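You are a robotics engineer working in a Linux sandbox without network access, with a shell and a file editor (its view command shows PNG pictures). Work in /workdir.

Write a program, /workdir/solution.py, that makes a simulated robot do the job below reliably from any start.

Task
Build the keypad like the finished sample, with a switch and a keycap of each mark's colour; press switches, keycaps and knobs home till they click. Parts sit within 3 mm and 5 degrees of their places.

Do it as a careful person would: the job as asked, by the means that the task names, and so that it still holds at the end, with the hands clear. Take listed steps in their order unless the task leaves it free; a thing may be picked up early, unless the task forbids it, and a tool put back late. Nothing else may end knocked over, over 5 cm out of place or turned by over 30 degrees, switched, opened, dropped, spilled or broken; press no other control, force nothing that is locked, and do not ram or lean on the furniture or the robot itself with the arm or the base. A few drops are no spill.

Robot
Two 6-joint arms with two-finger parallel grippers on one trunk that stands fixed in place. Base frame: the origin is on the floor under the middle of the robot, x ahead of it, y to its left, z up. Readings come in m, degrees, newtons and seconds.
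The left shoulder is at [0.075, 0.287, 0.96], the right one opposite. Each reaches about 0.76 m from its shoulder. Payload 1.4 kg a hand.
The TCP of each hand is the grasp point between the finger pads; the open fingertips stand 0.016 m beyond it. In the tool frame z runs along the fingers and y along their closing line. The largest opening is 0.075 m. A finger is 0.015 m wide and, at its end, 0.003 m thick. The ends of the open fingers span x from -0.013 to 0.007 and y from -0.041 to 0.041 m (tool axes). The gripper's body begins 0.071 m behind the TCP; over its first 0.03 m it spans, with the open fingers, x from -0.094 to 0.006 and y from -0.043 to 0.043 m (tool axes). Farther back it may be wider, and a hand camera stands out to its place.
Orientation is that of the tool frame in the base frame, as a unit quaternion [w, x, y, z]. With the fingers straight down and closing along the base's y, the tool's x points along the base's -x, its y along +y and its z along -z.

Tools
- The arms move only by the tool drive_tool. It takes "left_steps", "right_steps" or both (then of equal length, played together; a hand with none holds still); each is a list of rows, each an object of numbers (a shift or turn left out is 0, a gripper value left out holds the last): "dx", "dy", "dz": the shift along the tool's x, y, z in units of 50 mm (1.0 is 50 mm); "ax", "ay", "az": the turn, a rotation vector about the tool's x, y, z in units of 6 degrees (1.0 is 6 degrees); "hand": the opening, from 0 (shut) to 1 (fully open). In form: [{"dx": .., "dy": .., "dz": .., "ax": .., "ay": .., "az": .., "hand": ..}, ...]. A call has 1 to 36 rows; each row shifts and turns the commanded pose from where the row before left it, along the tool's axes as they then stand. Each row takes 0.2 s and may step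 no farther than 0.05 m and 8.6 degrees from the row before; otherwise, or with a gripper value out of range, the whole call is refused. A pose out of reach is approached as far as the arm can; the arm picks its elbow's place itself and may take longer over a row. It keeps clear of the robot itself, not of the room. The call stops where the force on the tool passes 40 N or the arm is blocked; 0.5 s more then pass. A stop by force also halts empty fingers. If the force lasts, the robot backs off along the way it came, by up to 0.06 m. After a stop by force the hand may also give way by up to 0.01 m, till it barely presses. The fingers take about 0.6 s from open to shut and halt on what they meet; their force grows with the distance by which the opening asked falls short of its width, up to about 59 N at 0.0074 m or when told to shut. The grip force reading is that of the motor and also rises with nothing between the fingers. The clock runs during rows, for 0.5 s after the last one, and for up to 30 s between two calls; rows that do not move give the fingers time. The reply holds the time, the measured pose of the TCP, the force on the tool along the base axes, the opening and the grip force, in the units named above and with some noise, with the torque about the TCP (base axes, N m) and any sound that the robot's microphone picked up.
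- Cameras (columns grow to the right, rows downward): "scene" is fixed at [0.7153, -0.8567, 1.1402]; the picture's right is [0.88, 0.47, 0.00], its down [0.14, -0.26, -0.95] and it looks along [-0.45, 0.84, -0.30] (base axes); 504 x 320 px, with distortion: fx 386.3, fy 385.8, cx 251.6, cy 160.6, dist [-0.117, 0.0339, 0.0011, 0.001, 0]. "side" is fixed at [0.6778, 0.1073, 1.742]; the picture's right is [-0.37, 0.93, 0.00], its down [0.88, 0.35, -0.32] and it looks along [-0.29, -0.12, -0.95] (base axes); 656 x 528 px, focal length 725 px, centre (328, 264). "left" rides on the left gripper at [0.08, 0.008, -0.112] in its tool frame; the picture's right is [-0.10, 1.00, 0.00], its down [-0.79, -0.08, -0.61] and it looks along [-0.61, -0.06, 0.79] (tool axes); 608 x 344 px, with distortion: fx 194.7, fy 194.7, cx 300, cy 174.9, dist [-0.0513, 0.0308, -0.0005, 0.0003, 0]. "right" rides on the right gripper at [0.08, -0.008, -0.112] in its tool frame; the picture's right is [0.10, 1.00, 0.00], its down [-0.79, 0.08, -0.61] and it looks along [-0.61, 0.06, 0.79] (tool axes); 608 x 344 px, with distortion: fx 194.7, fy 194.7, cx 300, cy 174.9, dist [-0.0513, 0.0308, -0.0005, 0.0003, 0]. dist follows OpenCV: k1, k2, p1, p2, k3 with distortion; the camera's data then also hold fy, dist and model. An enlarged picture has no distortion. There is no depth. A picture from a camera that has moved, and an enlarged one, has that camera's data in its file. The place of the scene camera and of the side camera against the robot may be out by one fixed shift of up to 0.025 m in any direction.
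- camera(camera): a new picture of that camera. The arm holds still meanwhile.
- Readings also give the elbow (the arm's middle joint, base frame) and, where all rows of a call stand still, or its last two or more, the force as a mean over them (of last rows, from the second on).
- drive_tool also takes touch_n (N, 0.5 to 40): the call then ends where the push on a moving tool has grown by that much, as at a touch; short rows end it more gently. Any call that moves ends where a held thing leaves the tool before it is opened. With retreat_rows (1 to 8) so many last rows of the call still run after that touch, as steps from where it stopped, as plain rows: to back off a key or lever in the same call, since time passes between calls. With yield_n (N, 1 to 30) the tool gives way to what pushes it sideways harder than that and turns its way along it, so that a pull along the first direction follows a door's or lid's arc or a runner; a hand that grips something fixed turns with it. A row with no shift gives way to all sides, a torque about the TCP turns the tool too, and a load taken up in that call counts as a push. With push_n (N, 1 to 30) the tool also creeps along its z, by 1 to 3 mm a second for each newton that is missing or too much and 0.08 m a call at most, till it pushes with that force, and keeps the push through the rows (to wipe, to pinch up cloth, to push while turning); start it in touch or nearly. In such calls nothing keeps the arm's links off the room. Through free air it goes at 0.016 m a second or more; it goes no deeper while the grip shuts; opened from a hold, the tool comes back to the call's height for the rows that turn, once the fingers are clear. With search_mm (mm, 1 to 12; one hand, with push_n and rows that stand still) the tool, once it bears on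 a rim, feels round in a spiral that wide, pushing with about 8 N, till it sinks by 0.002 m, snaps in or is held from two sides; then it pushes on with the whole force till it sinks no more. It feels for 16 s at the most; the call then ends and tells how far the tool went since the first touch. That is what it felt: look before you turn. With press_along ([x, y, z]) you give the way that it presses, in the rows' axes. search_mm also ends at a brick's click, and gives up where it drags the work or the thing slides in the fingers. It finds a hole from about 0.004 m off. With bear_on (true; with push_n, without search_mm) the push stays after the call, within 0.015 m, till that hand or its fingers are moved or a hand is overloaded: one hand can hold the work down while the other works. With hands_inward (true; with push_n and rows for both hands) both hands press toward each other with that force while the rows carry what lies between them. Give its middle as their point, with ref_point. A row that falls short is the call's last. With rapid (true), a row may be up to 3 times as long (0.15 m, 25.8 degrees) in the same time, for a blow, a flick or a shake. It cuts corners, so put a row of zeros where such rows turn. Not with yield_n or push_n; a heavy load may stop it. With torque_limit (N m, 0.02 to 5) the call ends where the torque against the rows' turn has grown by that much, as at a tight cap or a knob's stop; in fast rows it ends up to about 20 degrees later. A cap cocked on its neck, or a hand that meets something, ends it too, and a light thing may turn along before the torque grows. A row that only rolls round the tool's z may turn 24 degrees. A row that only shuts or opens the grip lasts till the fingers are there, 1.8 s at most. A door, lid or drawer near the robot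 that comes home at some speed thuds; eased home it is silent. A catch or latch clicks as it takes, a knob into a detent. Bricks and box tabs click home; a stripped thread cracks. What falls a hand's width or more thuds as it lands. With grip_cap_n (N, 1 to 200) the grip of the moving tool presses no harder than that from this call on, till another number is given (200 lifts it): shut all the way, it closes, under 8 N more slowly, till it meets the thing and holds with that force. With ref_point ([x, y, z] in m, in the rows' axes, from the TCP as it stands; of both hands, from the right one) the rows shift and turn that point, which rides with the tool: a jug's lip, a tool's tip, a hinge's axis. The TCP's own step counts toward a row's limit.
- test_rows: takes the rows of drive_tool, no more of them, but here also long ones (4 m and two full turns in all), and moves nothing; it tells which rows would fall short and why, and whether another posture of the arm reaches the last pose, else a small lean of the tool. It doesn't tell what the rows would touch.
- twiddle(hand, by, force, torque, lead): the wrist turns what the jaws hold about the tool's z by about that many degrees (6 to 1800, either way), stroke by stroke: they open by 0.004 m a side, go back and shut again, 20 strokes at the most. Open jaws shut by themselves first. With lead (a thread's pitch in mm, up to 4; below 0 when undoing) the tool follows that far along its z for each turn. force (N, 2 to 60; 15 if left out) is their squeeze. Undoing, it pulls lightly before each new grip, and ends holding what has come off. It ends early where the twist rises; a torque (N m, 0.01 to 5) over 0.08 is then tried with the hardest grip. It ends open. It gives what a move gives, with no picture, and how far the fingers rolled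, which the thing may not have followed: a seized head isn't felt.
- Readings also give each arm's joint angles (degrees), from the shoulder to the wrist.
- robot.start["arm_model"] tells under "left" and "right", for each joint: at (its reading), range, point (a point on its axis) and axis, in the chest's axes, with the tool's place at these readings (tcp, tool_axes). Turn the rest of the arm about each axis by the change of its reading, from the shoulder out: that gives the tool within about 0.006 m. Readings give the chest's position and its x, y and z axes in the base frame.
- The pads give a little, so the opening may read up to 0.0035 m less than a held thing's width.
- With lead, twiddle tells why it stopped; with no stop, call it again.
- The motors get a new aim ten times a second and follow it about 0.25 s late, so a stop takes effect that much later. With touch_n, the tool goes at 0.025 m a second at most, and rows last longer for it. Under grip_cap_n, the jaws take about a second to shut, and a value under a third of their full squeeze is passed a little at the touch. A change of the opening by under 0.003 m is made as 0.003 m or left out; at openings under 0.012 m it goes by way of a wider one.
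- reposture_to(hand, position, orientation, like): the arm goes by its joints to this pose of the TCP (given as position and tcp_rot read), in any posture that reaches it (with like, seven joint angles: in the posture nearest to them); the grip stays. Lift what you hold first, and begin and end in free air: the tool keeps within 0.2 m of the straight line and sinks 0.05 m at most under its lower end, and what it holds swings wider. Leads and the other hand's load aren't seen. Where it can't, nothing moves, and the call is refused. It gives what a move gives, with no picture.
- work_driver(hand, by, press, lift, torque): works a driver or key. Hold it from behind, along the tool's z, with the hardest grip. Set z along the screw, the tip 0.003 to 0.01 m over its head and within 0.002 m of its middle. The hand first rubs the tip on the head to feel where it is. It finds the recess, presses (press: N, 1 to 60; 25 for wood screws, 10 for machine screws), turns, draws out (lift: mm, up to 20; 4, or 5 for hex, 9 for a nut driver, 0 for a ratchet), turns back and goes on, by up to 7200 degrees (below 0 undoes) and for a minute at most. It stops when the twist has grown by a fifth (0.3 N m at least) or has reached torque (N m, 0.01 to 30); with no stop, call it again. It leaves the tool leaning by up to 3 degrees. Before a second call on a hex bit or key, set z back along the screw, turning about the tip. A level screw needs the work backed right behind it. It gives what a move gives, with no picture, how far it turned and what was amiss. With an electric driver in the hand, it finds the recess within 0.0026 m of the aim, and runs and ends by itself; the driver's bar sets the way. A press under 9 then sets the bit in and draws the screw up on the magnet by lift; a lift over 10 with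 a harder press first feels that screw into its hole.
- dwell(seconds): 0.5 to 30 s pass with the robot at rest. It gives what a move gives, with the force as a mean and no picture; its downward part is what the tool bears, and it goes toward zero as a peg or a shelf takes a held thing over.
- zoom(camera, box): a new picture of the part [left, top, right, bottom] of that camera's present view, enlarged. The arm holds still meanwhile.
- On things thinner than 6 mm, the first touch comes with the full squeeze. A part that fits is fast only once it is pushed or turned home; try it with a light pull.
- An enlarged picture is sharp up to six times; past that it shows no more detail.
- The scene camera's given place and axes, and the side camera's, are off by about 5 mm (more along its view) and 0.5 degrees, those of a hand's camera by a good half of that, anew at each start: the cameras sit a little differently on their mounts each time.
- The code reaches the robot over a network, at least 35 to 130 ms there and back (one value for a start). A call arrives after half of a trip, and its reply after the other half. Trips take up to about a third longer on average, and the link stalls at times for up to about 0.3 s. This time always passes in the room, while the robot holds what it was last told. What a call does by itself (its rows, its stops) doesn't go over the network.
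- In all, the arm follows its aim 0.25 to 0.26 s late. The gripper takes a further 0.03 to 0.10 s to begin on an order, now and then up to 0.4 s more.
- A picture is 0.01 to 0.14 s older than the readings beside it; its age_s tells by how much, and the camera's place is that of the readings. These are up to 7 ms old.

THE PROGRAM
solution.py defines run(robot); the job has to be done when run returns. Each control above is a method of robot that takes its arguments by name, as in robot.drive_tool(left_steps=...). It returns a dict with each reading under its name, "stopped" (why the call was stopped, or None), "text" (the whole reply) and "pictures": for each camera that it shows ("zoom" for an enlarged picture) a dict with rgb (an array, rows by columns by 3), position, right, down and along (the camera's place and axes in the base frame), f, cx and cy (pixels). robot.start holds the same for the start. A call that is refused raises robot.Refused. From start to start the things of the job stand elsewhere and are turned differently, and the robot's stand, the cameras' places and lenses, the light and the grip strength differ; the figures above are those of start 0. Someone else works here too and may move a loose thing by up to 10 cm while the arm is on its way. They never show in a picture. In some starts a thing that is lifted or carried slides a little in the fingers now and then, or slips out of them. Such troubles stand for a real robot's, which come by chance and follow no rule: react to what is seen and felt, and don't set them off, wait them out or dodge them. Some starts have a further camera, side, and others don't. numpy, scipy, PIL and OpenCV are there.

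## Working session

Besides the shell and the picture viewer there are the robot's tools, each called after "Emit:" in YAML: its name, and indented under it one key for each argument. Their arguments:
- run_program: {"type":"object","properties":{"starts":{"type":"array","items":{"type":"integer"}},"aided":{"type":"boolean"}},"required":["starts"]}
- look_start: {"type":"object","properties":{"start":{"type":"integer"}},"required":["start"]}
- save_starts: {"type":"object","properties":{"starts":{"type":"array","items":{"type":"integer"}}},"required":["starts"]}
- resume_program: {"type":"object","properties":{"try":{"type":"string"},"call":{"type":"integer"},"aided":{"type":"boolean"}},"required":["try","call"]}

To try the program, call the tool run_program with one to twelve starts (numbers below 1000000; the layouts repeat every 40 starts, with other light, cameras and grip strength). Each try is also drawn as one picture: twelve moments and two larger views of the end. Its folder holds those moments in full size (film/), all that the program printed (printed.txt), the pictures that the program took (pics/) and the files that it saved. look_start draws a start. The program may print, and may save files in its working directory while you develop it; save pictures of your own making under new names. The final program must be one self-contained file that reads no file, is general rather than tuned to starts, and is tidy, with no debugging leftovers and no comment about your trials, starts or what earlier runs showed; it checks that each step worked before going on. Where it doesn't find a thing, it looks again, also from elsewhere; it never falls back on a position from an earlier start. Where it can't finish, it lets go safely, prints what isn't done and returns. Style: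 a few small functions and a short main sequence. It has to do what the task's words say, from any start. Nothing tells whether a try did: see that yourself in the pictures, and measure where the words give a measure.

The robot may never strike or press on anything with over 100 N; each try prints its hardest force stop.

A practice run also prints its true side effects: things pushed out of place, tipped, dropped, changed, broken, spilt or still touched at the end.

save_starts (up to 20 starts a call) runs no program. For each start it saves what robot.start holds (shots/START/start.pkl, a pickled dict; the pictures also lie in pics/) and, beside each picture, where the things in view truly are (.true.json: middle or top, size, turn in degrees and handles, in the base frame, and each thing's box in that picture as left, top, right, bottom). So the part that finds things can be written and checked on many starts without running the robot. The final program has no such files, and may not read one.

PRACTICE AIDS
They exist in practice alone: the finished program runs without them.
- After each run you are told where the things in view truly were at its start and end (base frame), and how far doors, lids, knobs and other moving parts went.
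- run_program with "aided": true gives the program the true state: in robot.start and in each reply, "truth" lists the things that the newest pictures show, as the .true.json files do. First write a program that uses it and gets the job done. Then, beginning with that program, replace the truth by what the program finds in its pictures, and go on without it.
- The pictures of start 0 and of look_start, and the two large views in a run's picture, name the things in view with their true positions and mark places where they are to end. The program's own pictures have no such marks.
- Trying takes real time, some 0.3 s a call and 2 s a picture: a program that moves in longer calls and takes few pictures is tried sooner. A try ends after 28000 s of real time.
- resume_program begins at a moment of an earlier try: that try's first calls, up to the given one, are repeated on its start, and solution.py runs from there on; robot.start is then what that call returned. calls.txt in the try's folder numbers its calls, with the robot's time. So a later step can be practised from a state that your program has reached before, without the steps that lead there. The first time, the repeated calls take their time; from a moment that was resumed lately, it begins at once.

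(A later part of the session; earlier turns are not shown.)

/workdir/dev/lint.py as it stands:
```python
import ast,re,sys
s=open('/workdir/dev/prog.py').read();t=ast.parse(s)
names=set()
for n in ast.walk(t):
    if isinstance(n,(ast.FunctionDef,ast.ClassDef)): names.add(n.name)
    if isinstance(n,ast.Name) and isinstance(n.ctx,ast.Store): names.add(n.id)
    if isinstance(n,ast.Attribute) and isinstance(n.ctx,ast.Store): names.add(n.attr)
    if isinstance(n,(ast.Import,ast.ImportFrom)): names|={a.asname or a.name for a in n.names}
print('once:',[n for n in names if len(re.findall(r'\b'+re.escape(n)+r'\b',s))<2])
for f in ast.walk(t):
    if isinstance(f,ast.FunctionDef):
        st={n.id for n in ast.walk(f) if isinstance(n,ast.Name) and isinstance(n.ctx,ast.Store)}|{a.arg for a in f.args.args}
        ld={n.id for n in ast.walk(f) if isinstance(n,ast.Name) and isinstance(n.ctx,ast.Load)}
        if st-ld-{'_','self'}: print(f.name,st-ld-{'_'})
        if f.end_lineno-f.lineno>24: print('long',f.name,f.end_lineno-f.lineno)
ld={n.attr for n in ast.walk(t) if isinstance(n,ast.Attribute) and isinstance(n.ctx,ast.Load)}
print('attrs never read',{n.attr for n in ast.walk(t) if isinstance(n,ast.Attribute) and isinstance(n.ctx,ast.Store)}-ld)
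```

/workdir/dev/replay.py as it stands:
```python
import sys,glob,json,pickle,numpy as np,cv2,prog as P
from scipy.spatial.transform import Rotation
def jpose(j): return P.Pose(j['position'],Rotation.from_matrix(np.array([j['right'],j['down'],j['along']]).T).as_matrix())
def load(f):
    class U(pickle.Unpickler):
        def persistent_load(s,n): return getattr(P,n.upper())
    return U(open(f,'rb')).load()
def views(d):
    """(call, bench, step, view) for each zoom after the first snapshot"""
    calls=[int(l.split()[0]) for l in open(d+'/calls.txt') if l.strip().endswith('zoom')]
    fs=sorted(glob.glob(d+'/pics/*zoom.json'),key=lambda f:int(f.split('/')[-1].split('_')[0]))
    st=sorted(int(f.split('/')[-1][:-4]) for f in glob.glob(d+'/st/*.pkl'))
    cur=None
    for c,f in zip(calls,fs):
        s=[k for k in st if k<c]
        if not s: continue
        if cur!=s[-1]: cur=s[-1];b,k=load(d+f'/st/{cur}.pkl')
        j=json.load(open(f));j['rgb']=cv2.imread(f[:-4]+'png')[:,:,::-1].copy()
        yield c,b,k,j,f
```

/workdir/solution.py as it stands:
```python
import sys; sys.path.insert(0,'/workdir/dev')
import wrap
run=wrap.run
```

```bash
cd /workdir/dev; cat src/e_bench.py src/f_plan.py
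```

```text
# ---------------------------------------------------------------- what is where

STATIONS = [("left", 0.45, 0.11), ("left", 0.48, 0.36), ("left", 0.30, 0.36), ("left", 0.30, 0.10),
            ("right", 0.46, -0.16), ("right", 0.30, -0.17),
            ("right", 0.38, -0.03), ("right", 0.48, -0.04), ("right", 0.52, -0.29), ("right", 0.38, -0.31),
            ("left", 0.38, 0.02), ("left", 0.38, 0.24), ("left", 0.52, 0.21), ("left", 0.39, 0.48)]
FIRST_ROUND = 6
SURE = 0.45
RIGID = 0.03 * DEG
FOOTPRINT = np.array([(x, y, 0) for x in np.linspace(-93, 93, 7) for y in (-24, 24)]) * MM


def track(view, shape, pose, reach, turn=0, sway=3 * DEG):
    """Finds a thing again that is expected within some metres and degrees of a pose."""
    guesses = [pose.turned(k * DEG) for k in range(-turn, turn + 1, 2)]
    guess = view.align(shape, guesses, int(reach * view.scale(pose.p)) + 4)
    if not turn:
        guess = Pose(guess.p, pose.R)
    return view.refine(shape, guess, 0.01, np.array([sway, sway, 3 * DEG]))


def track_along(view, shape, pose, sway):
    """Finds a long thing again from close by. Seen from one end, it fits almost as well a little further along."""
    first, _ = track(view, shape, pose, 0.005, sway=sway)
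    fits = [view.refine(shape, Pose(first @ (x * MM, 0, 0), pose.R).turned((pose.inv @ first).yaw), 0.01,
                        np.array([sway, sway, 3 * DEG])) for x in (0, -4, 4, -8, 8)]
    return max(fits, key=lambda fit: fit[1] + 0.04 * (fit is fits[0]))


def credit(pose, quality):
    """How far a fit of a thing that lies level is to be trusted."""
    return quality - 0.055 * pose.lean / DEG


def borne_out(view, pose, quality, share=0.3):
    """Whether a fit of a long thing is good, and enough of it is in view to trust that."""
    return quality > 0.58 and view.shows(pose @ FOOTPRINT + 0.008 * UP).mean() > share


def distance(points, side):
    return norm((points - BASES[side])[..., :2])


def nearest_side(point):
    return min(BASES, key=lambda side: distance(point, side))


def box(kind):
    return prism(93 if kind is BEZEL else kind.width / MM / 2, kind.width / MM / 2, -20, kind.height / MM)


class Bench:
    """The arms, and what is known about the things on the table."""

    def __init__(self, robot):
        self.robot, self.arms = robot, {side: Arm(robot, side) for side in BASES}
        self.loose, self.fitted = [], []
        self.case = self.sample = self.site = self.berth = None
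        self.sureness = {"case": 0.0, "sample": 0.0}
        self.mark_hues = [[] for _ in MARKS]
        self.colours = self.extent = None
        self.lost_at, self.vain_searches = np.array([0.45, 0.0, TABLE]), 0
        self.handled, self.upset = None, set()

    @property
    def keypad(self):
        return CASE + [solid for kind, pose in self.fitted for solid in placed(kind.shape, pose)]

    @property
    def board(self):
        return [BOARD.at(self.sample)] if self.sample else []

    @property
    def clicks(self):
        return sum(arm.clicks for arm in self.arms.values())

    def missing(self):
        """Sort, seat and colour of each part that is not yet fitted."""
        return [(*entry, colour) for entry, colour in zip(SEATS, self.colours) if entry not in self.fitted]

    def has(self, kind):
        return any(other is kind for other, _ in self.fitted)

    def begin_step(self):
        self.vain_searches = 0
        for arm in self.arms.values():
            arm.balked = []

    def use(self, side):
        for arm in self.arms.values():
            if arm.side != side:
                self.park(arm)
        return self.arms[side]

    def park(self, arm):
        if not arm.parked:
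            arm.travel(Pose((0.27, 1.55 * BASES[arm.side][1], 0.95), tool(0, 0)))
            arm.parked = True

    def slabs(self):
        return [(name, shape, pose) for name, shape, pose in
                (("case", self.keypad, self.case), ("sample", SAMPLE, self.sample)) if pose]

    def obstacles(self, but=None, case=True):
        solids = [box(part.kind).at(part.pose) for part in self.loose if part is not but]
        solids += [prism(96, 27, -20, 42).at(self.sample)] if self.sample else []
        solids += [prism(3, 3, 0, 33.4, x=x).at(self.case) for x in POSTS]
        if case:
            solids += placed([prism(93, 24, -20, 14)] + [box(kind).at(pose) for kind, pose in self.fitted], self.case)
        return solids

    def tall_things(self):
        solids = [solid for kind, pose in self.fitted if kind in (KEYCAP, KNOB) for solid in placed(kind.shape, pose)]
        return placed(solids, self.case)

    def agreement(self, view, case):
        """How many of the keys' places show their own colour with the case at a pose, less those that show another."""
        tops = list(MARKS)
        for kind, pose in self.fitted:
            if kind in (SWITCH, KEYCAP):
                tops[np.abs(SOCKETS * MM - pose.p[0]).argmin()] = patch(6.5, 6.5, kind.face / MM).at(pose)
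        gaps = hue_gap(patch_hues(view, case, tops), [HUES[colour] for colour in self.colours[:len(tops)]])
        return np.sum(gaps < 15) - np.sum(gaps > 25)

    def track_case(self, view, reach, turn):
        """Finds the case again in a picture. As its keys are all alike in shape, their colours have a say."""
        pose, _ = track(view, self.keypad, self.case, reach, turn)
        guesses = [pose @ Pose((k * PITCH * MM, 0, 0)) for k in (0, -1, 1, -2, 2)]
        fits = [view.refine(self.keypad, guess, 0.01, 3 * DEG) for guess in guesses]
        fits.append(track(view, self.keypad, flat(*pose.p, pose.yaw), 0.012, sway=RIGID))
        return max(fits, key=lambda fit: credit(*fit) + 0.05 * self.agreement(view, fit[0]))

    def outside(self, points):
        """How far points lie beyond the part of the table on which things were seen."""
        return np.maximum(self.extent[0] - points[..., :2], points[..., :2] - self.extent[1]).max(-1)

    def known(self, kind, colour):
        return [part for part in self.loose if part.label == (kind.name, colour)]

    def best(self, kind, colour):
        return max(self.known(kind, colour), key=lambda part: part.quality, default=None)

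    def note(self, part):
        """Enters a sighting, unless a better one of the same part is there."""
        vague = part.kind.toppled and part.quality < SURE
        twins = [other for other in self.loose if other.kind.large == part.kind.large
                 and apart(other.pose, part.pose) < (0.03 if vague or other.label == part.label else 0.012)]
        if all(other.quality < part.quality for other in twins):
            self.loose = [other for other in self.loose if other not in twins] + [part]

    def scan_slabs(self, arm, view):
        shapes = {"case": self.keypad, "sample": SAMPLE, "bezel": BEZEL.shape}
        found = find_slabs(view, shapes)
        if not found:
            return
        pose, quality = max(found.values(), key=lambda fit: fit[1])
        fix = arm.level(pose) if quality > 0.65 else Pose()
        view.pose, view.screens = fix @ view.pose, placed(view.screens, fix)
        for name, (pose, quality) in found.items():
            pose = fix @ pose
            if any(other != name and apart(pose, at) < 0.045 and self.sureness[other] > quality
                   for other, _, at in self.slabs()):
                continue
            if name == "bezel":
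                self.note(Part(BEZEL, "white", pose, 0.7 * quality))
            elif quality > self.sureness[name]:
                self.sureness[name] = quality
                setattr(self, name, pose)
            if name == "case" and quality > 0.6:
                for hues, hue in zip(self.mark_hues, patch_hues(view, pose, MARKS)):
                    hues += [hue] if np.isfinite(hue) else []

    def scan_slabs_again(self, view):
        """Renews the poses of the long things that a picture shows well."""
        for name, shape, pose in self.slabs():
            fit, quality = self.track_case(view, 0.03, 4) if name == "case" else track(view, shape, pose, 0.03, 4)
            if borne_out(view, fit, quality, 0.3 if name == "case" else 0.85):
                setattr(self, name, fit)
        for bezel in self.known(BEZEL, "white"):
            fit, quality = track(view, BEZEL.shape, bezel.pose, 0.03, 4)
            if borne_out(view, fit, quality):
                bezel.pose = fit

    def covered(self, view):
        """The pixels in which no loose part is looked for. An upset part may lie on the case."""
        covered = view.mask(SAMPLE if self.sample else [], self.sample)
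        for name, shape, pose in self.slabs():
            fit, quality = track(view, shape, pose, 0.03, 4)
            details = [solid for solid in shape if np.ptp(solid.points[:, 0]) < 0.03]
            only_details = name == "case" and self.upset and quality > 0.5
            covered |= view.mask(details if only_details else shape, fit if quality > 0.5 else pose)
        return widened(covered)

    def belongs(self, part):
        """Whether a sighting is likely to be a bit of the sample or of the keypad rather than a loose part."""
        for name, _, pose in self.slabs():
            at = pose.inv @ part.pose
            if np.all(np.abs(at.p[:2]) < (0.098, 0.030)):
                fitted = any(kind.name == part.kind.name and apart(seat, at) < 0.012 for kind, seat in self.fitted)
                return name == "sample" or fitted or part.quality < (0.3 if part.label in self.upset else 0.6)
        return False

    def scan_parts(self, view, sought=None):
        """Enters the small parts in a picture. If one is sought there, all that should show are first forgotten."""
        if sought:
            self.scan_slabs_again(view)
            self.loose = [part for part in self.loose if part.kind.large or part is not sought
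                          and not view.shows(part.pose.p[None], 0.015 * view.scale(part.pose.p))[0]]
        for part in find_parts(view, self.covered(view), self.upset):
            self.note(part)
        self.loose = [part for part in self.loose if not self.belongs(part)]

    def visit(self, station, height=0.92):
        side, x, y = station
        arm, tilt = self.use(side), np.clip((distance(np.array([x, y, 0]), side) - 0.34) * 3.0, 0, 0.75)
        arm.travel(Pose((x, y, height), tool(0, tilt)), None if arm.holding else 0.05)
        view = arm.look(arm.hand @ [0.08, 0, 0.2], 1.7)
        self.scan_slabs(arm, view)
        self.scan_parts(view)
        return arm

    def search(self, found, near):
        """Looks from station after station, the nearest first, until something is found."""
        for station in sorted(STATIONS, key=lambda station: norm(station[1:] - near[:2] - [0.03, 0])):
            if found():
                break
            self.visit(station)
        return found()

    def lose_case(self):
        self.lost_at, self.case, self.sureness["case"] = self.case.p, None, 0.0

    def find_case(self):
        if not self.search(lambda: self.case, self.lost_at):
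            self.vain_searches += 1
            raise Setback("the case is not to be seen")

    def locate(self, kind, colour):
        """The best sighting of a part, which is looked for if there is none."""
        self.find_case()
        self.handled = kind.name, colour
        if not self.known(kind, colour):
            self.look_for(kind, colour)
        if not self.known(kind, colour):
            self.vain_searches += 1
            raise Setback("it is not to be seen")
        return self.best(kind, colour)

    def look_for(self, kind, colour):
        """Searches for a part, first from close by if it was upset. It may have been taken for another one."""
        upset = (kind.name, colour) in self.upset
        for part in self.loose:
            part.quality *= 1 if part.kind.large else 0.6
        if upset:
            with suppress(Setback):
                self.visit((nearest_side(self.lost_at), min(self.lost_at[0] + 0.02, 0.55), self.lost_at[1]), 0.84)
        self.search(lambda: any(part.quality > SURE * upset for part in self.known(kind, colour)), self.lost_at)


def patch_hues(view, case, patches):
    seen = view.shows(case @ [solid.points.mean(0) for solid in patches], 8)
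    return np.array([view.hue([solid], case) if shown else np.nan for solid, shown in zip(patches, seen)])


def survey(bench):
    """Maps the table, finds each camera's place on its hand and reads the colours of the marks."""
    shots = {side: [] for side in BASES}
    for k, station in enumerate(STATIONS):
        if k >= FIRST_ROUND and bench.case and bench.sample and all(bench.mark_hues):
            break
        arm = bench.visit(station)
        if len(shots[arm.side]) < 6:
            shots[arm.side] += arm.picture_fingers()
    for side, arm in bench.arms.items():
        arm.place_camera(shots[side])
    if not bench.case or sum(not hues for hues in bench.mark_hues) > 1:
        raise Setback("the case and its marks are not to be seen")
    gaps = [[np.sum(hue_gap(np.array(hues), hue)) for hue in HUES.values()] for hues in bench.mark_hues]
    bench.colours = [list(HUES)[k] for k in linear_sum_assignment(gaps)[1]] * 2 + ["white", "brass", "brass"]
    points = [pose @ corner for _, _, pose in bench.slabs() for corner in FOOTPRINT]
    points += [part.pose.p for part in bench.loose if part.quality > SURE]
    bench.extent = np.min(points, axis=0)[:2], np.max(points, axis=0)[:2]


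# ---------------------------------------------------------------- choosing a grasp

HOVER = 0.058
STOP_COST = 3
WIDEST = np.array([(119, 0, -117), (55, 0, -95), (8, -75, -80), (8, 75, -80), (-98, -72, -80), (-98, 72, -80)]) * MM
CROSSBEAM = prism(150, 900, 0, 868)
NO_PADS = np.zeros((0, 3))
BULK = np.array([(x, y, z) for x, z in ((103, -93), (119, -117), (63, -120)) for y in range(-28, 29, 14)]
                + [(x, y, -66) for x in (-98, -72, -45, 8) for y in range(-46, 47, 23)]) * MM


@dataclass
class Grasp:
    cost: float
    arm: Arm
    part: Part
    pose: Pose      # of the part as it lies
    hand: Pose      # in the frame of that pose
    width: float    # of the part between the fingers
    target: Pose    # of that pose: in the case's frame for a seat, in the base frame for a stop on the table
    stop: bool


def hand_on(kind, tilt, shift=0.0, heading=0.0):
    """The hand's pose on a part. With no heading it closes along the part's y."""
    R, side = tool(0, tilt), 1 if tilt >= 0 else -1
    lowest = np.array([1 + 5.3 * side, 0, 15.7]) * MM
    return flat(0, 0, 0, heading) @ Pose([-shift - side * 5.5 * MM * np.cos(tilt) ** 6, 0, kind.grip] - R @ lowest, R)


def opening_for(width):
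    return width + (0.011 if 0.01 < width < 0.04 else 0.016)


def finger_points(opening):
    return np.array([(7 - u * (12 + 22.5 * v), side * (opening / MM / 2 + w * (2.8 + 3.7 * v)), 15.5 - 21.5 * v)
                     for u, v, w, side in product((0, 0.5, 1), np.linspace(0, 1, 5), (0, 1), (-1, 1))]) * MM


def effort(arm, hand, pads, obstacles):
    """A cost that grows as the joints near their limits, as the hand comes close to things, and where it failed."""
    tcp = arm.tcp_for(hand)
    q = np.array([joints_for(arm.side, tcp.raised(h)) for h in (0, HOVER)]).T / DEG
    spare = np.array([(q[2] - 33) / 24, (88 - abs(q[3])) / 10, (118 - abs(q[5])) / 16, (116 - q[1]) / 8]).min(1)
    points = hand @ np.vstack([BULK, pads])
    room = np.array([solid.clearance(points) for solid in obstacles] + [np.ones(len(points))])
    room[-1, :len(BULK)] = points[:len(BULK), 2] - TABLE - 6 * MM
    room = np.r_[room.min(1), CROSSBEAM.clearance(tcp @ WIDEST).min() - 3 * MM]
    crowding = np.maximum(0, 5 * MM - room) / (2.5 * MM)
    failures = sum(apart(hand, other) < 0.04 and turn_between(hand, other) < 20 * DEG for other in arm.balked)
    return 25 * np.sum(np.maximum(0, 1 - spare) ** 2) + np.sum(np.minimum(crowding, 6) ** 2) + 5 * failures


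def holds(kind, stop):
    """Ways to hold a part, as the hand's pose on it, the width between the fingers and a cost."""
    tilts = (-20, -8, 8, 20, 32, 44) if kind.toppled else range(-24 if kind is BEZEL else 0, 46, 4)
    for tilt, shift in product(tilts, (0.015, 0.035) if kind is BEZEL else (0,)):
        hand, cost = hand_on(kind, tilt * DEG, shift), (0.15 if stop else 0.8) * (tilt / 10) ** 2
        yield hand, kind.width, cost
        if kind.turns == 1:
            for heading in (90, 180, 270):
                yield hand_on(kind, tilt * DEG, heading=heading * DEG), kind.width, cost
        elif stop and kind.turns == 4:
            yield hand_on(kind, tilt * DEG, heading=45 * DEG), 1.4 * kind.width, cost + 8


def grasps(bench, part, at, targets, stop):
    """For each arm and hold, the best way to take a part from a pose to a target, and the cost of its second half."""
    around, at_target = bench.obstacles(part), bench.obstacles(part, case=stop)
    poses = [at.turned(turn) for turn in turns(part.kind)]
    for arm, (hand, width, cost) in product(bench.arms.values(), holds(part.kind, stop)):
        pads = finger_points(opening_for(width))
        picks = [effort(arm, pose @ hand, pads, around) + 0.2 * turn_between(pose @ hand, arm.hand) for pose in poses]
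        places = [effort(arm, (target if stop else bench.case @ target) @ hand, pads, at_target) + extra + cost
                  for target, extra in targets]
        pose, (target, _) = poses[np.argmin(picks)], targets[np.argmin(places)]
        yield Grasp(min(picks) + min(places), arm, part, pose, hand, width, target, stop), min(places)


def cheapest(ways):
    return min(ways, key=lambda grasp: grasp.cost)


def turns(kind):
    return np.arange(kind.turns) * 2 * np.pi / kind.turns


def table_grid():
    xs, ys = np.meshgrid(np.arange(*AREA[:, 0], 0.01), np.arange(*AREA[:, 1], 0.01))
    return np.c_[xs.ravel(), ys.ravel(), np.full(xs.size, TABLE)]


def strain(points, side, easy):
    """A cost that grows as points lie beyond a distance that is easy to reach for an arm."""
    reach = distance(points, side)
    return (np.maximum(0, np.maximum(reach - easy, 0.26 - reach)) / 0.035) ** 2


def strains(points, easy):
    return np.array([strain(points, side, easy) for side in BASES])


def free_spot(bench, part, side):
    """An empty place on the table for a part, within easy reach of an arm."""
    spots, goal = table_grid(), bench.site or bench.case
    obstacles = bench.obstacles(part) + bench.board + [prism(104, 35, -30, 30).at(goal)]
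    room = np.min([solid.clearance(spots + 0.004 * UP) for solid in obstacles], axis=0)
    cramped = np.maximum(0, (0.125 if part.kind.large else 0.038) - room) / 0.006
    remote = np.maximum(0, bench.outside(spots) + (0.05 if part.kind.large else 0.02)) / 0.005
    cost = cramped ** 2 + remote ** 2 + norm(spots - goal.p) + 4 * np.maximum(0, spots[:, 0] - 0.5)
    return spots[np.argmin(cost + strain(spots, side, 0.47) + 0.3 * strain(spots, nearest_side(part.pose.p), 0.5))]


def ways_aside(bench, part, side):
    """Grasps that take a part to an empty place on the table."""
    spot = free_spot(bench, part, side)
    targets = [(flat(*spot, yaw * DEG), 0) for yaw in range(-90, 91, 30)]
    return [grasp for grasp, _ in grasps(bench, part, part.pose, targets, stop=True)]


def ways_upright(bench, part):
    """Grasps that take a toppled part to an empty place and on the way tip it towards upright."""
    spot, targets = free_spot(bench, part, nearest_side(part.pose.p)), []
    for (tip, cost), yaw in product(((64, 0), (52, 4), (40, 12), (0, 25)), range(0, 360, 30)):
        R = rot(yaw * DEG * UP) @ rot([0, -tip * DEG, 0])
        targets.append((Pose(spot - (part.kind.points @ R[2]).min() * UP, R), cost))
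    return [grasp for grasp, _ in grasps(bench, part, part.pose, targets, stop=True)]


def ways_to_seat(bench, part, seat, may_stop):
    """Grasps for the way to the seat, and for a stop on the table if a new grip there may be much better."""
    if part.kind.toppled:
        return ways_upright(bench, part)
    beside = any(kind is part.kind and apart(pose, seat) < 0.025 for kind, pose in bench.fitted)
    between = beside * (30 if part.kind is KEYCAP else 4)
    targets = [(seat.turned(turn), between * abs(np.sin(turn))) for turn in turns(part.kind)]
    direct, placing = zip(*grasps(bench, part, part.pose, targets, stop=False))
    if not may_stop or cheapest(direct).cost < min(placing) + STOP_COST:
        return direct
    detours = ways_aside(bench, part, direct[np.argmin(placing)].arm.side)
    onward = cheapest(grasp for grasp, _ in grasps(bench, part, cheapest(detours).target, targets, stop=False))
    return [*direct, *(replace(grasp, cost=grasp.cost + onward.cost + STOP_COST) for grasp in detours)]


def in_the_way(bench, centres, R):
    """For each loose part, whether it lies where the case would stand at each of the centres."""
    return np.array([(np.abs((part.pose.p - centres) @ R)[..., :2] < (0.123, 0.054)).all(-1) & (not part.kind.large)
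                     for part in bench.loose])


def assembly_cost(bench, centres, R):
    """How hard it is to bring the missing parts to their seats, with the case at each of the centres."""
    costs = []
    for kind, seat, colour in bench.missing():
        fitting = strains(centres + R @ seat.p, 0.45)
        part = bench.best(kind, colour)
        picking = strains(part.pose.p, 0.48)[:, None] if part else np.zeros((2, 1))
        costs.append(np.minimum((fitting + picking).min(0), fitting.min(0) + picking.min(0) + 1.5))
    return len(SEATS) * np.mean(costs, axis=0)


def work_site(bench):
    """The place on the table where the case is best worked on; None if that is where it stands."""
    case, centres = bench.case, table_grid() + (CASE_FOOT - TABLE) * UP
    fixed = bench.board + [prism(108, 46, -30, 30).at(part.pose) for part in bench.loose if part.kind.large]
    best, site = assembly_cost(bench, case.p[None], case.R)[0] - 22, None
    for turn in np.arange(-90, 91, 15) * DEG:
        R = rot((case.yaw + turn) * UP)
        rims = centres[:, None] + FOOTPRINT @ R.T
        cost = assembly_cost(bench, centres, R) + 4 * in_the_way(bench, centres, R).sum(0) + turn ** 2
        cost += np.min([strains(case @ (x * MM, 0, 0), 0.52)[:, None] + strains(centres + R[:, 0] * x * MM, 0.48)
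                        for x in POSTS], axis=(0, 1))
        if bench.site:
            cost += 5 * np.minimum(1, norm(centres - bench.site.p) / 0.06 + 2 * turn_between(Pose(R=R), bench.site))
        cost[bench.outside(rims).max(1) > -0.008] = np.inf
        for solid in fixed:
            cost[solid.clearance(rims).min(1) < 0] = np.inf
        if cost.min() < best:
            best, site = cost.min(), Pose(centres[cost.argmin()], R)
    return site


def ways_to_site(bench):
    """Grasps on the case's posts that take it to the work site."""
    ways, pads = [], finger_points(0.022)
    around = bench.obstacles(case=False)[:-len(POSTS)]
    for x, heading in product(POSTS, np.arange(0, 360, 15) * DEG):
        frame = flat(x * MM, 0, 0, heading)
        kind = Kind("case", placed(bench.keypad, frame.inv), 1, 0.006, 0.033, 0.018, case=frame.inv)
        part = Part(kind, "grey", bench.case @ frame, 1.0)
        on_case = [prism(3, 3, 0, 33.4, x=-x)] + [box(other).at(seat) for other, seat in bench.fitted]
        for arm, tilt in product(bench.arms.values(), np.arange(0, 46, 5) * DEG):
            hand = hand_on(kind, tilt)
            cost = 0.3 * (tilt / (10 * DEG)) ** 2 + 3 * np.cos(heading) ** 2
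            for case in (bench.case, bench.site):
                cost += effort(arm, case @ frame @ hand, pads, around + placed(on_case, case))
            ways.append(Grasp(cost, arm, part, part.pose, hand, kind.width, bench.site @ frame, True))
    return ways


def case_route(bench, arm, start, goal):
    """Poses on the way of the carried case that are within reach and keep it off the sample."""
    def cost(route):
        rims = np.vstack([pose @ arm.holding.kind.case @ FOOTPRINT for pose in route])
        room = prism(96, 27, -200, 200).at(bench.sample).clearance(rims).min() if bench.sample else 1.0
        reach = max(effort(arm, pose @ arm.held.inv, NO_PADS, []) for pose in route[::3])
        return reach + 1000 * max(0.0, 0.035 - room) + 0.2 * len(route)

    middle, turn = Pose((start.p + goal.p) / 2, start.R), (start.inv @ goal).yaw
    stops = [middle.moved([x, y, 0]).turned(k * turn)
             for x, y, k in product((0, -0.05, -0.1), (0, -0.08, 0.08), (0, 0.5, 1))]
    return min((glide(start, stop, 0.016, 3 * DEG) + glide(stop, goal, 0.016, 3 * DEG) for stop in stops), key=cost)


def choose_poke(bench, point):
    """The arm, and the hand's pose in the case's frame, that suit best for pressing on a point of the case."""
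    obstacles, ways = bench.obstacles(case=False), []
    for arm, swerve, tilt in product(bench.arms.values(), range(-45, 46, 15), range(8, 46, 4)):
        reach = bench.case @ point - BASES[arm.side]
        R = tool(np.arctan2(reach[1], reach[0]) + swerve * DEG - bench.case.yaw, tilt * DEG)
        hand = Pose(point - R @ (TIP - [1.5 * MM, 0, 0]), R)
        cost = effort(arm, bench.case @ hand, NO_PADS, obstacles) + 0.3 * (tilt / 10) ** 2 + abs(swerve) / 15
        ways.append((cost, arm, hand))
    return min(ways, key=lambda way: way[0])[1:]
```

```bash
cd /workdir/dev; cat src/g_job.py
```

```text
# ---------------------------------------------------------------- taking a part

def close_in(bench, plan):
    """Goes over a part until a look from there bears out the part and one of the grasps planned for it."""
    arm = None
    for visit in range(7):
        grasp = min(plan(), key=lambda way: way.cost + way.arm.parked * (0.3 + visit ** 2))
        part, hover = grasp.part, (grasp.pose @ grasp.hand).raised(HOVER)
        in_sight = grasp.arm is arm and apart(hover, arm.hand) < 0.05 and part.quality > SURE
        in_sight = in_sight and (visit > 2 or turn_between(hover, arm.hand) < 35 * DEG)
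        arm = bench.use(grasp.arm.side)
        arm.travel(hover, opening_for(grasp.width))
        if in_sight:
            return grasp
        bench.lost_at = part.pose.p
        if part.kind.case:
            see_case(bench, arm, bench.case.inv @ part.pose.p, wide=True)
            continue
        view = arm.look(part.pose.p, 1.7 if part.kind.large else 3 if part.kind.toppled else 2.2)
        if part.kind is BEZEL:
            bench.loose.remove(part)
            pose, quality = track(view, BEZEL.shape, part.pose, 0.035, 8)
            if quality > 0.5:
                bench.note(Part(BEZEL, part.colour, arm.level(pose) @ pose, quality))
        else:
            bench.scan_parts(view, sought=part)
    raise Setback("it is not where it was seen")


def reach_round(grasp):
    """Lowers the open fingers until the camera shows the part between them as planned. Returns its pose."""
    arm, kind, pose, blocked = grasp.arm, grasp.part.kind, grasp.pose, 0
    tolerance = np.array([1.5, 2.5, 0.55 if kind.turns == 4 else 1.0]) * MM
    tolerance *= 1.7 if kind is KNOB or kind.toppled else 1
    for step in range(7):
        arm.approach((pose @ grasp.hand).raised(0.016 if step == 0 else 0))
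        arm.learn(0.8 if step == 0 else 0.5)
        view = arm.look(pose @ [0, 0, kind.grip + 3 * MM], 2 if kind.large else 6)
        guesses = [pose] if step or kind.turns > 4 else [pose.turned(k * DEG) for k in (-4, -2, 0, 2, 4)]
        guess = view.align(kind.shape, guesses, int((0.009 if step == 0 else 0.004) * view.scale(pose.p)))
        guess = guess if kind.toppled or grasp.pose.lean > PROPPED else flat(*guess.p, guess.yaw)
        pose, quality = view.refine(kind.shape, guess, 0.01, doubt(kind), (12, 8, 6, 4, 3, 2))
        if quality < 0.35:
            raise Setback("it is not where it was seen")
        miss = (pose.inv @ arm.hand).p - grasp.hand.p
        if step and np.all(np.abs(miss) < tolerance * (0.85 + 0.15 * step)):
            return pose
        blocked = blocked + 1 if step and miss[2] > 3.5 * MM else 0
        if blocked == 3:
            break
    raise Setback("the hand does not get round it")


def take(bench, grasp):
    arm, part, kind = grasp.arm, grasp.part, grasp.part.kind
    bench.handled = part.label
    bench.loose = [other for other in bench.loose
                   if other is not part and (kind.name == "knob" or other.label != part.label)]
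    pose = reach_round(grasp)
    held, part.pose = arm.hand.inv @ pose, flat(*pose.p, pose.yaw)
    arm.grip(0)
    if not kind.width - (0.011 if kind.toppled else 0.0038) < arm.opening < grasp.width + 2 * MM:
        arm.grip(opening_for(grasp.width))
        raise Setback("the fingers missed it")
    arm.holding = part
    arm.held = arm.gripped = Pose(held.p * [1, 0, 1], rot(np.cross(held.R[:, 1], grasp.hand.R[1])) @ held.R)


def let_go(arm, by):
    arm.holding = None
    arm.grip(arm.opening + by)
    arm.rise()


def put_down(bench, arm, pose):
    part = arm.holding
    if part.kind.case:
        carry_case(bench, arm, pose)
    else:
        arm.travel(Pose((*pose.p[:2], TABLE + HOVER), pose.R) @ arm.held.inv)
    arm.lift(part.pose.p[2] + 0.008 - arm.bottom(arm.tcp), pace=0.008)
    arm.settle()
    pose = arm.hand @ arm.held
    if part.kind.case:
        bench.case = flat(*pose.p, pose.yaw) @ part.kind.case
    else:
        bench.note(Part(part.kind, part.colour, flat(*pose.p[:2], arm.bottom(arm.tcp), pose.yaw), 1.0))
    let_go(arm, 0.012)


def carry_case(bench, arm, goal):
    """Carries the case slowly and level, just above the parts on the table."""
    case, height = arm.holding, arm.holding.pose.p[2] + 0.042
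    arm.lift(height + 0.01 - (arm.hand @ arm.held).p[2], pace=0.007)
    see_held(arm, arm.look(arm.hand @ arm.held @ case.kind.case.p, 1.8))
    start, height = arm.hand @ arm.held, height + arm.aim.p[2] - arm.tcp.p[2]
    route = case_route(bench, arm, *(flat(*pose.p[:2], height, pose.yaw) for pose in (start, goal)))
    if not arm.drive([arm.tcp_for(pose @ arm.held.inv) for pose in route]):
        raise Setback("the arm is blocked")
    see_held(arm, arm.look(arm.hand @ arm.held @ case.kind.case.p, 1.8))


def move(bench, plan):
    """Takes a part, and sets it down again if the plan is for a stop on the table."""
    grasp = close_in(bench, plan)
    take(bench, grasp)
    if grasp.stop:
        put_down(bench, grasp.arm, grasp.target)
    return grasp


def fetch(bench, kind, seat, colour):
    """Gets a part into the hand that is to fit it. Returns that arm and the part's pose in the case."""
    stops = 0
    for _ in range(7):
        grasp = move(bench, lambda: ways_to_seat(bench, bench.locate(kind, colour), seat, may_stop=stops < 2))
        if not grasp.stop:
            return grasp.arm, grasp.target
        stops += not grasp.part.kind.toppled
    raise Setback("it does not come to stand upright")


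def clear_site(bench):
    """Grasps that take one of the parts off the work site."""
    parts = blockers(bench)
    if not parts:
        raise Setback("the place is empty after all")
    nearest = min(parts, key=lambda part: norm((part.pose.p - bench.lost_at)[:2]))
    return ways_aside(bench, nearest, nearest_side(bench.site.p))


def blockers(bench):
    return [part for part, there in zip(bench.loose, in_the_way(bench, bench.site.p, bench.site.R)) if there]


def draw_case_near(bench):
    """Carries the case to where the arms can work on it upright and press hard, after clearing that place."""
    checked = None
    for _ in range(14):
        with setbacks(bench, "case"):
            bench.find_case()
            bench.site = site = work_site(bench)
            if not site:
                break
            if not checked or apart(site, checked) > 0.05:
                bench.visit((nearest_side(site.p), site.p[0] + 0.03, site.p[1]))
                checked = site
            elif blockers(bench):
                move(bench, lambda: clear_site(bench))
            else:
                checked = None
                arm = move(bench, lambda: ways_to_site(bench)).arm
                arm.grip(0.05)
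                see_case(bench, arm, bench.case.inv @ arm.hand.p * [0.5, 0, 0], wide=True)
    bench.site, bench.berth = None, bench.case


# ---------------------------------------------------------------- fitting a part

FORCES = (9, 16, 22, 28)


def see_held(arm, view, screens=()):
    """Measures how the part lies in the fingers, in which it may have slid or turned."""
    kind, sight, pads = arm.holding.kind, arm.gripped.p - arm.mount.p, view.screens
    view.screens = [*pads, *screens]
    drift = sight * (sight @ (arm.held.p - arm.gripped.p)) / (sight @ sight)
    prior = arm.hand @ Pose(arm.held.p - drift, arm.gripped.R)
    pose, quality = view.refine(kind.shape, prior, 0.4 * MM, 0.5 * DEG, (4, 3, 2))
    if quality < 0.55:
        pivot = arm.hand @ Pose(TIP)
        for turn in (0, -4, 4, -8, 8, -13, 13, -19, 19):
            guess = pivot @ Pose(R=rot([0, turn * DEG, 0])) @ pivot.inv @ prior
            guess = view.align(kind.shape, [guess], int(0.006 * view.scale(prior.p)))
            slid, better = view.refine(kind.shape, guess, 1.5 * MM, np.array([0.5, 1.5, 0.5]) * DEG, (6, 4, 3, 2))
            better -= 0.08 + 0.012 * turn_between(slid, prior) / DEG
            if better > max(quality, 0.5):
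                pose, quality, arm.gripped = slid, better, arm.hand.inv @ slid
    arm.held = arm.hand.inv @ pose
    view.screens = pads + placed(FRAME if kind is BEZEL else kind.shape, pose)
    if turn_between(pose, prior) > 10 * DEG:
        raise Setback("it has turned in the fingers")


def see_case(bench, arm, point, wide=False):
    """Measures the case's pose, and that of the part in the hand, in a picture around a point of the case."""
    hidden = bool(arm.holding) and arm.holding.kind is BEZEL
    view = arm.look(bench.case @ point, 1.8 if wide or hidden else 4)
    if arm.holding:
        see_held(arm, view, [] if wide or hidden else bench.tall_things())
    if wide:
        pose, quality = bench.track_case(view, 0.032, 8)
    else:
        sway = RIGID if hidden or bench.has(BEZEL) else 1.5 * DEG
        pose, quality = track_along(view, bench.keypad, bench.case, sway)
    if credit(pose, quality) < 0.33 or bench.agreement(view, pose) < (2 if wide and hidden else -1):
        if not wide:
            return see_case(bench, arm, point, wide=True)
        bench.lose_case()
        raise Setback("the case is not where it was seen")
    fix = arm.level(pose) if wide else Pose()
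    view.pose, view.screens, bench.case = fix @ view.pose, placed(view.screens, fix), fix @ pose
    return view


def off_seat(bench, arm, target):
    """Where the part in the hand is, counted from its seat."""
    return ((bench.case @ target).inv @ arm.hand @ arm.held).p


def insert(bench, arm, target):
    """Lowers the part onto its seat, again and again around the measured place, until it goes in."""
    kind = arm.holding.kind
    sight = target @ [-0.02 if kind is BEZEL else 0, 0, kind.rim]
    inside = kind.rim - (3 * MM if kind.rim > 0.01 else 1.4 * MM)

    def lower(height, ahead=0.0):
        arm.approach((bench.case @ target @ Pose((ahead, 0, height))) @ arm.held.inv)

    def offset():
        if off_seat(bench, arm, target)[2] > inside - 3 * MM:
            see_case(bench, arm, sight)
        return off_seat(bench, arm, target)

    aside = np.copysign(0.058, ((bench.case @ target).inv @ BASES[arm.side])[1]) if kind is BEZEL else 0
    arm.travel(bench.case @ target @ Pose((0, aside, max(kind.rim + 0.024, 0.05 - kind.home))) @ arm.held.inv)
    see_case(bench, arm, target.p, wide=True)
    for height, gain in ((0.013, 0.8), (0.005, 0.5)):
        lower(kind.rim + height)
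        arm.learn(gain)
        offset()
    for ahead in (0, 0, -1, 1, 0, -1, 1, -2, 2, 0, -3, 3):
        lower(kind.rim - kind.plunge, ahead * MM)
        miss = offset()
        if miss[2] > inside:
            arm.learn(0.4, touching=True)
            if norm(miss[:2]) < 1.6 * MM or miss[2] < kind.rim - 0.3 * MM:
                arm.press(3.5, rub=0.003)
                miss = offset()
        if miss[2] < inside and norm(miss[:2]) < 3 * MM:
            arm.lift(-max(0.0, miss[2]) - 2 * MM, pace=0.004)
            return
    raise Setback("it does not go in")


def press_until_click(arm, before, forces):
    for newtons in forces:
        if arm.clicks == before:
            arm.press(newtons)


def set_in(bench, kind, seat, colour):
    """Fetches a part, presses it into its seat and lets go. Returns the arm that did."""
    arm, target = fetch(bench, kind, seat, colour)
    before = arm.clicks
    insert(bench, arm, target)
    press_until_click(arm, before, {SWITCH: (9, 14), BEZEL: (4,)}.get(kind, FORCES))
    if kind is KNOB and arm.clicks == before and len(arm.balked) < 3:
        see_case(bench, arm, target.p)
        if off_seat(bench, arm, target)[2] > kind.rim / 2:
            raise Setback("it has missed its post")
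    let_go(arm, 0.004 if kind.turns == 4 else 0.01)
    arm.grip(FULL_OPENING if kind is BEZEL else 0.04)
    return arm


def inspect(bench, arm, kind, target):
    """The pose of a part against its seat, or None if it is not there."""
    if kind is BEZEL:
        pose, quality = track(arm.look(bench.case @ target.p, 1.8), kind.shape, bench.case @ target, 0.005)
        return (bench.case @ target).inv @ pose if quality > 0.5 else None
    view = see_case(bench, arm, target.p)
    view.screens += bench.tall_things() + placed(CASE[:1], bench.case)
    seat = bench.case @ target
    fits = [view.refine(kind.shape, seat.raised(height * MM), np.array([0.5, 0.5, 2]) * MM, doubt(kind), (6, 4, 3, 2))
            for height in (0, 1.5, 4, 8)]
    pose, quality = max(fits, key=lambda fit: fit[1])
    return seat.inv @ pose if quality > 0.4 else None


def poke(bench, kind, target):
    """Presses a part home with the closed fingertips. Returns the arm that did."""
    bench.find_case()
    top = target.p + kind.height * UP
    arm, hand = choose_poke(bench, top)
    bench.use(arm.side).travel((bench.case @ hand).raised(0.04), 0)
    see_case(bench, arm, top, wide=True)
    for height in (0.014, 0.007):
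        arm.approach((bench.case @ hand).raised(height))
        arm.learn(0.7)
        see_case(bench, arm, top)
    before = arm.clicks
    arm.approach((bench.case @ hand).raised(-0.003))
    press_until_click(arm, before, FORCES)
    arm.rise()
    arm.grip(0.04)
    return arm


# ---------------------------------------------------------------- the job

@contextmanager
def setbacks(bench, subject):
    """Reports a setback, raises the hands and puts back what they hold, so that the step can be begun anew."""
    bench.handled = None
    try:
        yield
    except (Setback, bench.robot.Refused) as setback:
        print(f"{subject}: {setback}")
        bench.upset |= {bench.handled} if bench.handled else set()
        for arm in bench.arms.values():
            with suppress(Setback, bench.robot.Refused):
                if not arm.parked:
                    bench.lost_at = arm.hand.p
                    arm.balked.append(arm.hand)
                    arm.rise()
                if arm.holding:
                    put_down(bench, bench.use(arm.side), arm.holding.pose)


def prepare(bench):
    """Has the case within easy reach, at first and whenever it has been moved, as long as its posts can be held."""
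    bench.find_case()
    if not bench.has(BEZEL) and not (bench.berth and apart(bench.case, bench.berth) < 0.025):
        draw_case_near(bench)


def build(bench, kind, seat, colour):
    """Fits one part, beginning anew after a setback, and enters it as fitted once it is seen in its seat."""
    bench.begin_step()
    before, pokes, seated = bench.clicks, 0, False
    for _ in range(14):
        if bench.vain_searches >= 2:
            return
        with setbacks(bench, f"{colour} {kind.name}"):
            if seated or bench.clicks > before:
                pokes, arm = pokes + 1, poke(bench, kind, seat)
            else:
                prepare(bench)
                arm, seated = set_in(bench, kind, seat, colour), True
            clicked = bench.clicks > before
            if not inspect(bench, arm, kind, seat) and not (clicked and seated):
                before, seated = bench.clicks, False
                raise Setback("it is not in its seat")
            if clicked or not kind.clicks or pokes >= 3:
                bench.fitted.append((kind, seat))
                return
            seated = True


def supported(bench, kind, seat):
    """Whether the part that goes beneath one is there."""
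    if kind is KEYCAP:
        return any(other is SWITCH and apart(pose, seat) < MM for other, pose in bench.fitted)
    return kind is not KNOB or bench.has(BEZEL)


def clicks_owed(bench):
    return sum(kind.clicks for kind, _ in bench.fitted) - bench.clicks


def press_all_home(bench):
    """Presses on keys and knobs in turn while a click is lacking, as one part may have popped another out."""
    for kind, seat in 2 * bench.fitted:
        if kind in (KEYCAP, KNOB) and clicks_owed(bench) > 0:
            with setbacks(bench, kind.name):
                poke(bench, kind, seat)


def report(bench):
    for kind, _, colour in bench.missing():
        print(f"Not done: {colour} {kind.name}")
    if clicks_owed(bench) > 0:
        print(f"Not done: {clicks_owed(bench)} of the parts did not click home")


def run(robot):
    bench = Bench(robot)
    with setbacks(bench, "Not done, the keypad"):
        survey(bench)
        for kind, seat, colour in bench.missing():
            if supported(bench, kind, seat):
                build(bench, kind, seat, colour)
        press_all_home(bench)
        report(bench)
    for arm in bench.arms.values():
        with setbacks(bench, f"{arm.side} arm"):
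            bench.park(arm)
```

```bash
cd /workdir/dev; timeout 200 python3 t26.py 2>&1 | tail -20; timeout 350 python3 t27.py 2>&1 | tail -70
```

```text
[ 0.2 -0.2] [-1.8  0.5] [-11.7   0.6  29. ] q0.91 [-6.1  0.1 24. ] q0.62 [-5.   1.1 16.7] q0.62 [-6.2  1.  11.5] q0.66
[2.  1.4] [-1.9  0.6] [-7.1  0.6 29. ] q0.86 [-6.1  0.2 24. ] q0.76 [-5.   1.1 16.7] q0.62 [-6.3  1.  11.5] q0.66
[-3.5 -0.3] [-1.8  0.5] [-11.7   0.6  29. ] q0.91 [-6.1  0.1 24. ] q0.61 [-5.   1.1 16.7] q0.63 [-6.2  1.  11.5] q0.66
[0.6 1.6] [-1.9  0.8] [-7.1  0.7 28.9] q0.87 [-6.1  0.2 24. ] q0.76 [-5.1  1.1 16.7] q0.60 [-6.3  1.  11.5] q0.65
[1.4 0.1] [-2.  -0.1] [-14.1   0.6  29.3] q0.87 [-6.   0.2 24.1] q0.66 [-4.9  1.1 16.8] q0.66 [-6.1  1.  11.6] q0.69
[-1.5 -0.3] [-1.9  0.7] [-7.1  0.6 29. ] q0.87 [-6.1  0.2 24. ] q0.76 [-5.   1.1 16.7] q0.60 [-6.3  1.  11.5] q0.65
[-1.  -0.2] [-1.9  0.7] [-7.1  0.6 29. ] q0.87 [-6.1  0.2 24. ] q0.76 [-5.   1.1 16.7] q0.61 [-6.3  1.  11.5] q0.65
[2.  1.2] [-2.  -0.1] [-14.1   0.6  29.3] q0.87 [-6.   0.2 24.1] q0.65 [-4.9  1.1 16.8] q0.66 [-6.1  1.  11.6] q0.68
[2.7 2. ] [-1.9  0.7] [-7.1  0.7 29. ] q0.87 [-6.1  0.2 24. ] q0.76 [-5.   1.1 16.7] q0.61 [-6.3  1.  11.5] q0.65
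[-1.9  0.6] [-1.9  0.5] [-11.7   0.6  29.1] q0.91 [-6.1  0.1 24. ] q0.61 [-5.   1.1 16.7] q0.63 [-6.2  1.  11.5] q0.66
[-0.7 -1.8] [-2.  -0.1] [-14.1   0.6  29.3] q0.88 [-6.   0.2 24.1] q0.66 [-4.9  1.1 16.8] q0.66 [-6.1  1.  11.6] q0.68
[2.4 2. ] [0.1 2.7] [-6.7 -0.4 27.3] q0.87 [-5.4 -0.6 22.7] q0.76 [-4.5  0.6 15.2] q0.63 [-6.   0.6 10.1] q0.64
[ 1.5 -0.9] [-1.9  0.7] [-7.1  0.6 28.9] q0.86 [-6.1  0.2 24. ] q0.77 [-5.   1.1 16.7] q0.61 [-6.3  1.  11.5] q0.66
[0.1 3. ] [-2.  -0.1] [-14.1   0.6  29.3] q0.87 [-6.   0.2 24.1] q0.67 [-4.9  1.1 16.8] q0.66 [-6.   1.  11.6] q0.68
   along  lean0.0 (-2.7,0.3,22.0)(0.2,0.4,16.8)
038_start4034 14 right 20
   old    lean0.4 (-2.4,-2.4,22.8)(0.3,0.4,16.1)(-0.4,-0.5,9.5)
   along  lean0.4 (-2.4,-2.4,22.8)(0.3,0.4,16.1)(-0.4,-0.5,9.5)
038_start4035 13 right 0
   old    lean0.2 (1.2,-4.1,19.9)(2.6,-3.6,9.2)(0.8,1.2,6.9)(0.8,1.2,7.4)(0.9,1.1,7.7)(0.6,0.9,8.1)
   along  lean0.2 (1.2,-4.1,19.9)(2.6,-3.6,9.2)(0.8,1.2,6.9)(0.8,1.2,7.4)(0.8,1.1,7.7)(0.6,0.7,8.3)
038_start4035 14 right 0
   old    lean0.0 (0.4,-2.1,20.9)(-0.8,-1.8,15.9)
   along  lean0.0 (0.4,-2.1,20.9)(-0.8,-1.9,15.9)
038_start4036 13 right 0
   old    lean0.1 (-8.5,-0.7,24.2)(-0.3,-0.8,22.2)(-0.5,0.2,9.2)
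   along  lean0.1 (-8.5,-0.7,24.3)(-0.3,-0.8,22.2)(-0.5,0.2,9.2)
038_start4036 14 left 0
   old    lean0.0 (1.0,2.0,23.4)(1.3,-0.2,15.1)
   along  lean0.0 (1.0,2.0,23.4)(1.3,-0.2,15.1)
038_start4038 13 right 0
   old    lean0.0 (-0.9,-2.9,24.1)(0.5,-1.7,16.1)(-0.4,-1.1,8.1)(-0.5,-1.1,8.1)(-0.5,-1.5,8.2)(-0.7,-1.3,8.2)
   along  lean0.0 (-1.3,-3.6,25.6)(0.6,-1.6,15.8)(-0.4,-1.1,8.1)(-0.5,-1.1,8.1)(-0.5,-1.5,8.2)(-0.7,-1.3,8.3)
038_start4038 14 right 0
   old    lean0.0 (-2.3,-2.0,25.0)(1.0,-0.5,15.4)
   along  lean0.0 (-2.4,-2.0,25.0)(1.0,-0.5,15.4)
039_start4023 13 left 0
   old    lean0.0 (2.0,-0.2,23.9)(-0.6,0.1,15.7)(0.6,-0.3,7.6)
   along  lean0.0 (1.9,-0.2,23.9)(-0.6,0.1,15.7)(0.5,-0.2,7.8)
039_start4023 14 left 0
   old    lean0.0 (2.2,-0.1,24.4)(-1.5,-1.0,15.9)(0.3,0.2,7.5)
   along  lean0.0 (2.2,-0.1,24.4)(-1.5,-1.0,15.9)(0.3,0.2,7.5)
039_start4024 13 left 16
   old    lean0.0 (-1.4,-0.6,23.5)(0.8,-0.3,16.3)
   along  lean0.0 (-1.4,-0.6,23.5)(0.8,-0.3,16.3)
039_start4024 14 left 0
   old    lean0.1 (-0.9,0.9,24.1)(0.6,0.1,16.0)(-0.3,0.5,7.1)
   along  lean0.1 (-0.9,0.9,24.1)(0.6,0.1,16.0)(-0.3,0.5,7.1)
039_start4033 13 left 0
   old    lean0.0 (-2.9,-0.1,24.8)(0.6,-1.0,16.7)
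   along  lean0.0 (-2.9,-0.1,24.7)(0.6,-1.0,16.7)
039_start4033 14 left 0
   old    lean0.0 (-0.6,0.5,24.6)(0.9,0.2,16.3)
   along  lean0.0 (-0.5,0.5,24.6)(1.4,0.2,16.3)
039_start4035 13 right 0
   old    lean0.0 (1.6,0.1,25.3)(0.7,0.0,15.3)
   along  lean0.0 (1.6,0.1,25.4)(0.7,0.0,15.2)
039_start4035 14 right 0
   old    lean0.1 (0.9,-0.7,23.1)(0.9,0.3,15.1)(0.0,1.1,7.3)
   along  lean0.1 (0.9,-0.7,23.1)(0.9,0.3,15.1)(0.0,1.1,7.3)
039_start4037 13 right 0
   old    lean0.0 (1.6,-2.5,25.2)(0.6,0.6,15.1)(0.4,-1.4,6.9)
   along  lean0.0 (1.6,-2.5,25.2)(0.6,0.6,15.1)(0.4,-1.4,6.9)
039_start4037 14 right 0
   old    lean0.1 (0.7,2.0,22.8)(-1.0,1.1,16.7)
   along  lean0.1 (0.7,2.0,22.9)(-1.0,1.1,16.7)
042_start6006 13 left 0
   old    lean0.0 (0.3,-0.6,23.4)(-0.4,-0.8,16.6)
   along  lean0.0 (0.3,-0.6,23.4)(-0.4,-0.8,16.6)
042_start6006 14 right 20
   old    lean0.1 (0.7,-0.2,24.4)(-0.9,-0.9,14.8)
   along  lean0.1 (0.7,-0.2,24.4)(-0.9,-0.9,14.8)
042_start6011 13 left 0
   old    lean0.0 (-0.7,-2.6,22.3)(0.8,0.4,15.4)
   along  lean0.0 (-0.7,-2.6,22.3)(0.8,0.4,15.4)
042_start6011 14 left 0
   old    lean0.0 (-2.2,-2.0,23.0)(0.9,-0.1,14.4)
   along  lean0.0 (-2.2,-2.0,23.0)(0.9,-0.1,14.4)
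042_start6019 13 left 20
   old    lean0.7 (-2.9,0.7,23.8)(-1.9,-1.0,15.8)(-0.0,-0.2,7.4)
   along  lean0.7 (-3.0,0.7,23.8)(-1.9,-1.0,15.8)(-0.0,-0.2,7.4)
042_start6019 14 left 24
   old    lean1.4 (-10.9,-0.5,25.4)(-9.5,-0.9,16.6)(-10.0,0.9,11.5)(-10.0,0.9,11.6)(-6.2,-1.1,11.7)(-4.4,-1.0,11.7)
   along  lean1.4 (-6.2,-0.5,25.4)(-4.9,-0.9,16.6)(-5.4,0.9,11.5)(-5.4,0.9,11.5)(-4.5,-1.1,11.7)(-4.5,-1.1,11.7)
```

```bash
cd /workdir/dev; python3 lint.py; cp prog.py prog_043.py; rm -rf src_043; cp -r src src_043; cp prog.py ../solution.py; grep -n "open(\|import wrap\|pickle" ../solution.py
```

```text
once: ['__matmul__', 'run']
long insert 32
scan_slabs {'hues'}
attrs never read set()
```

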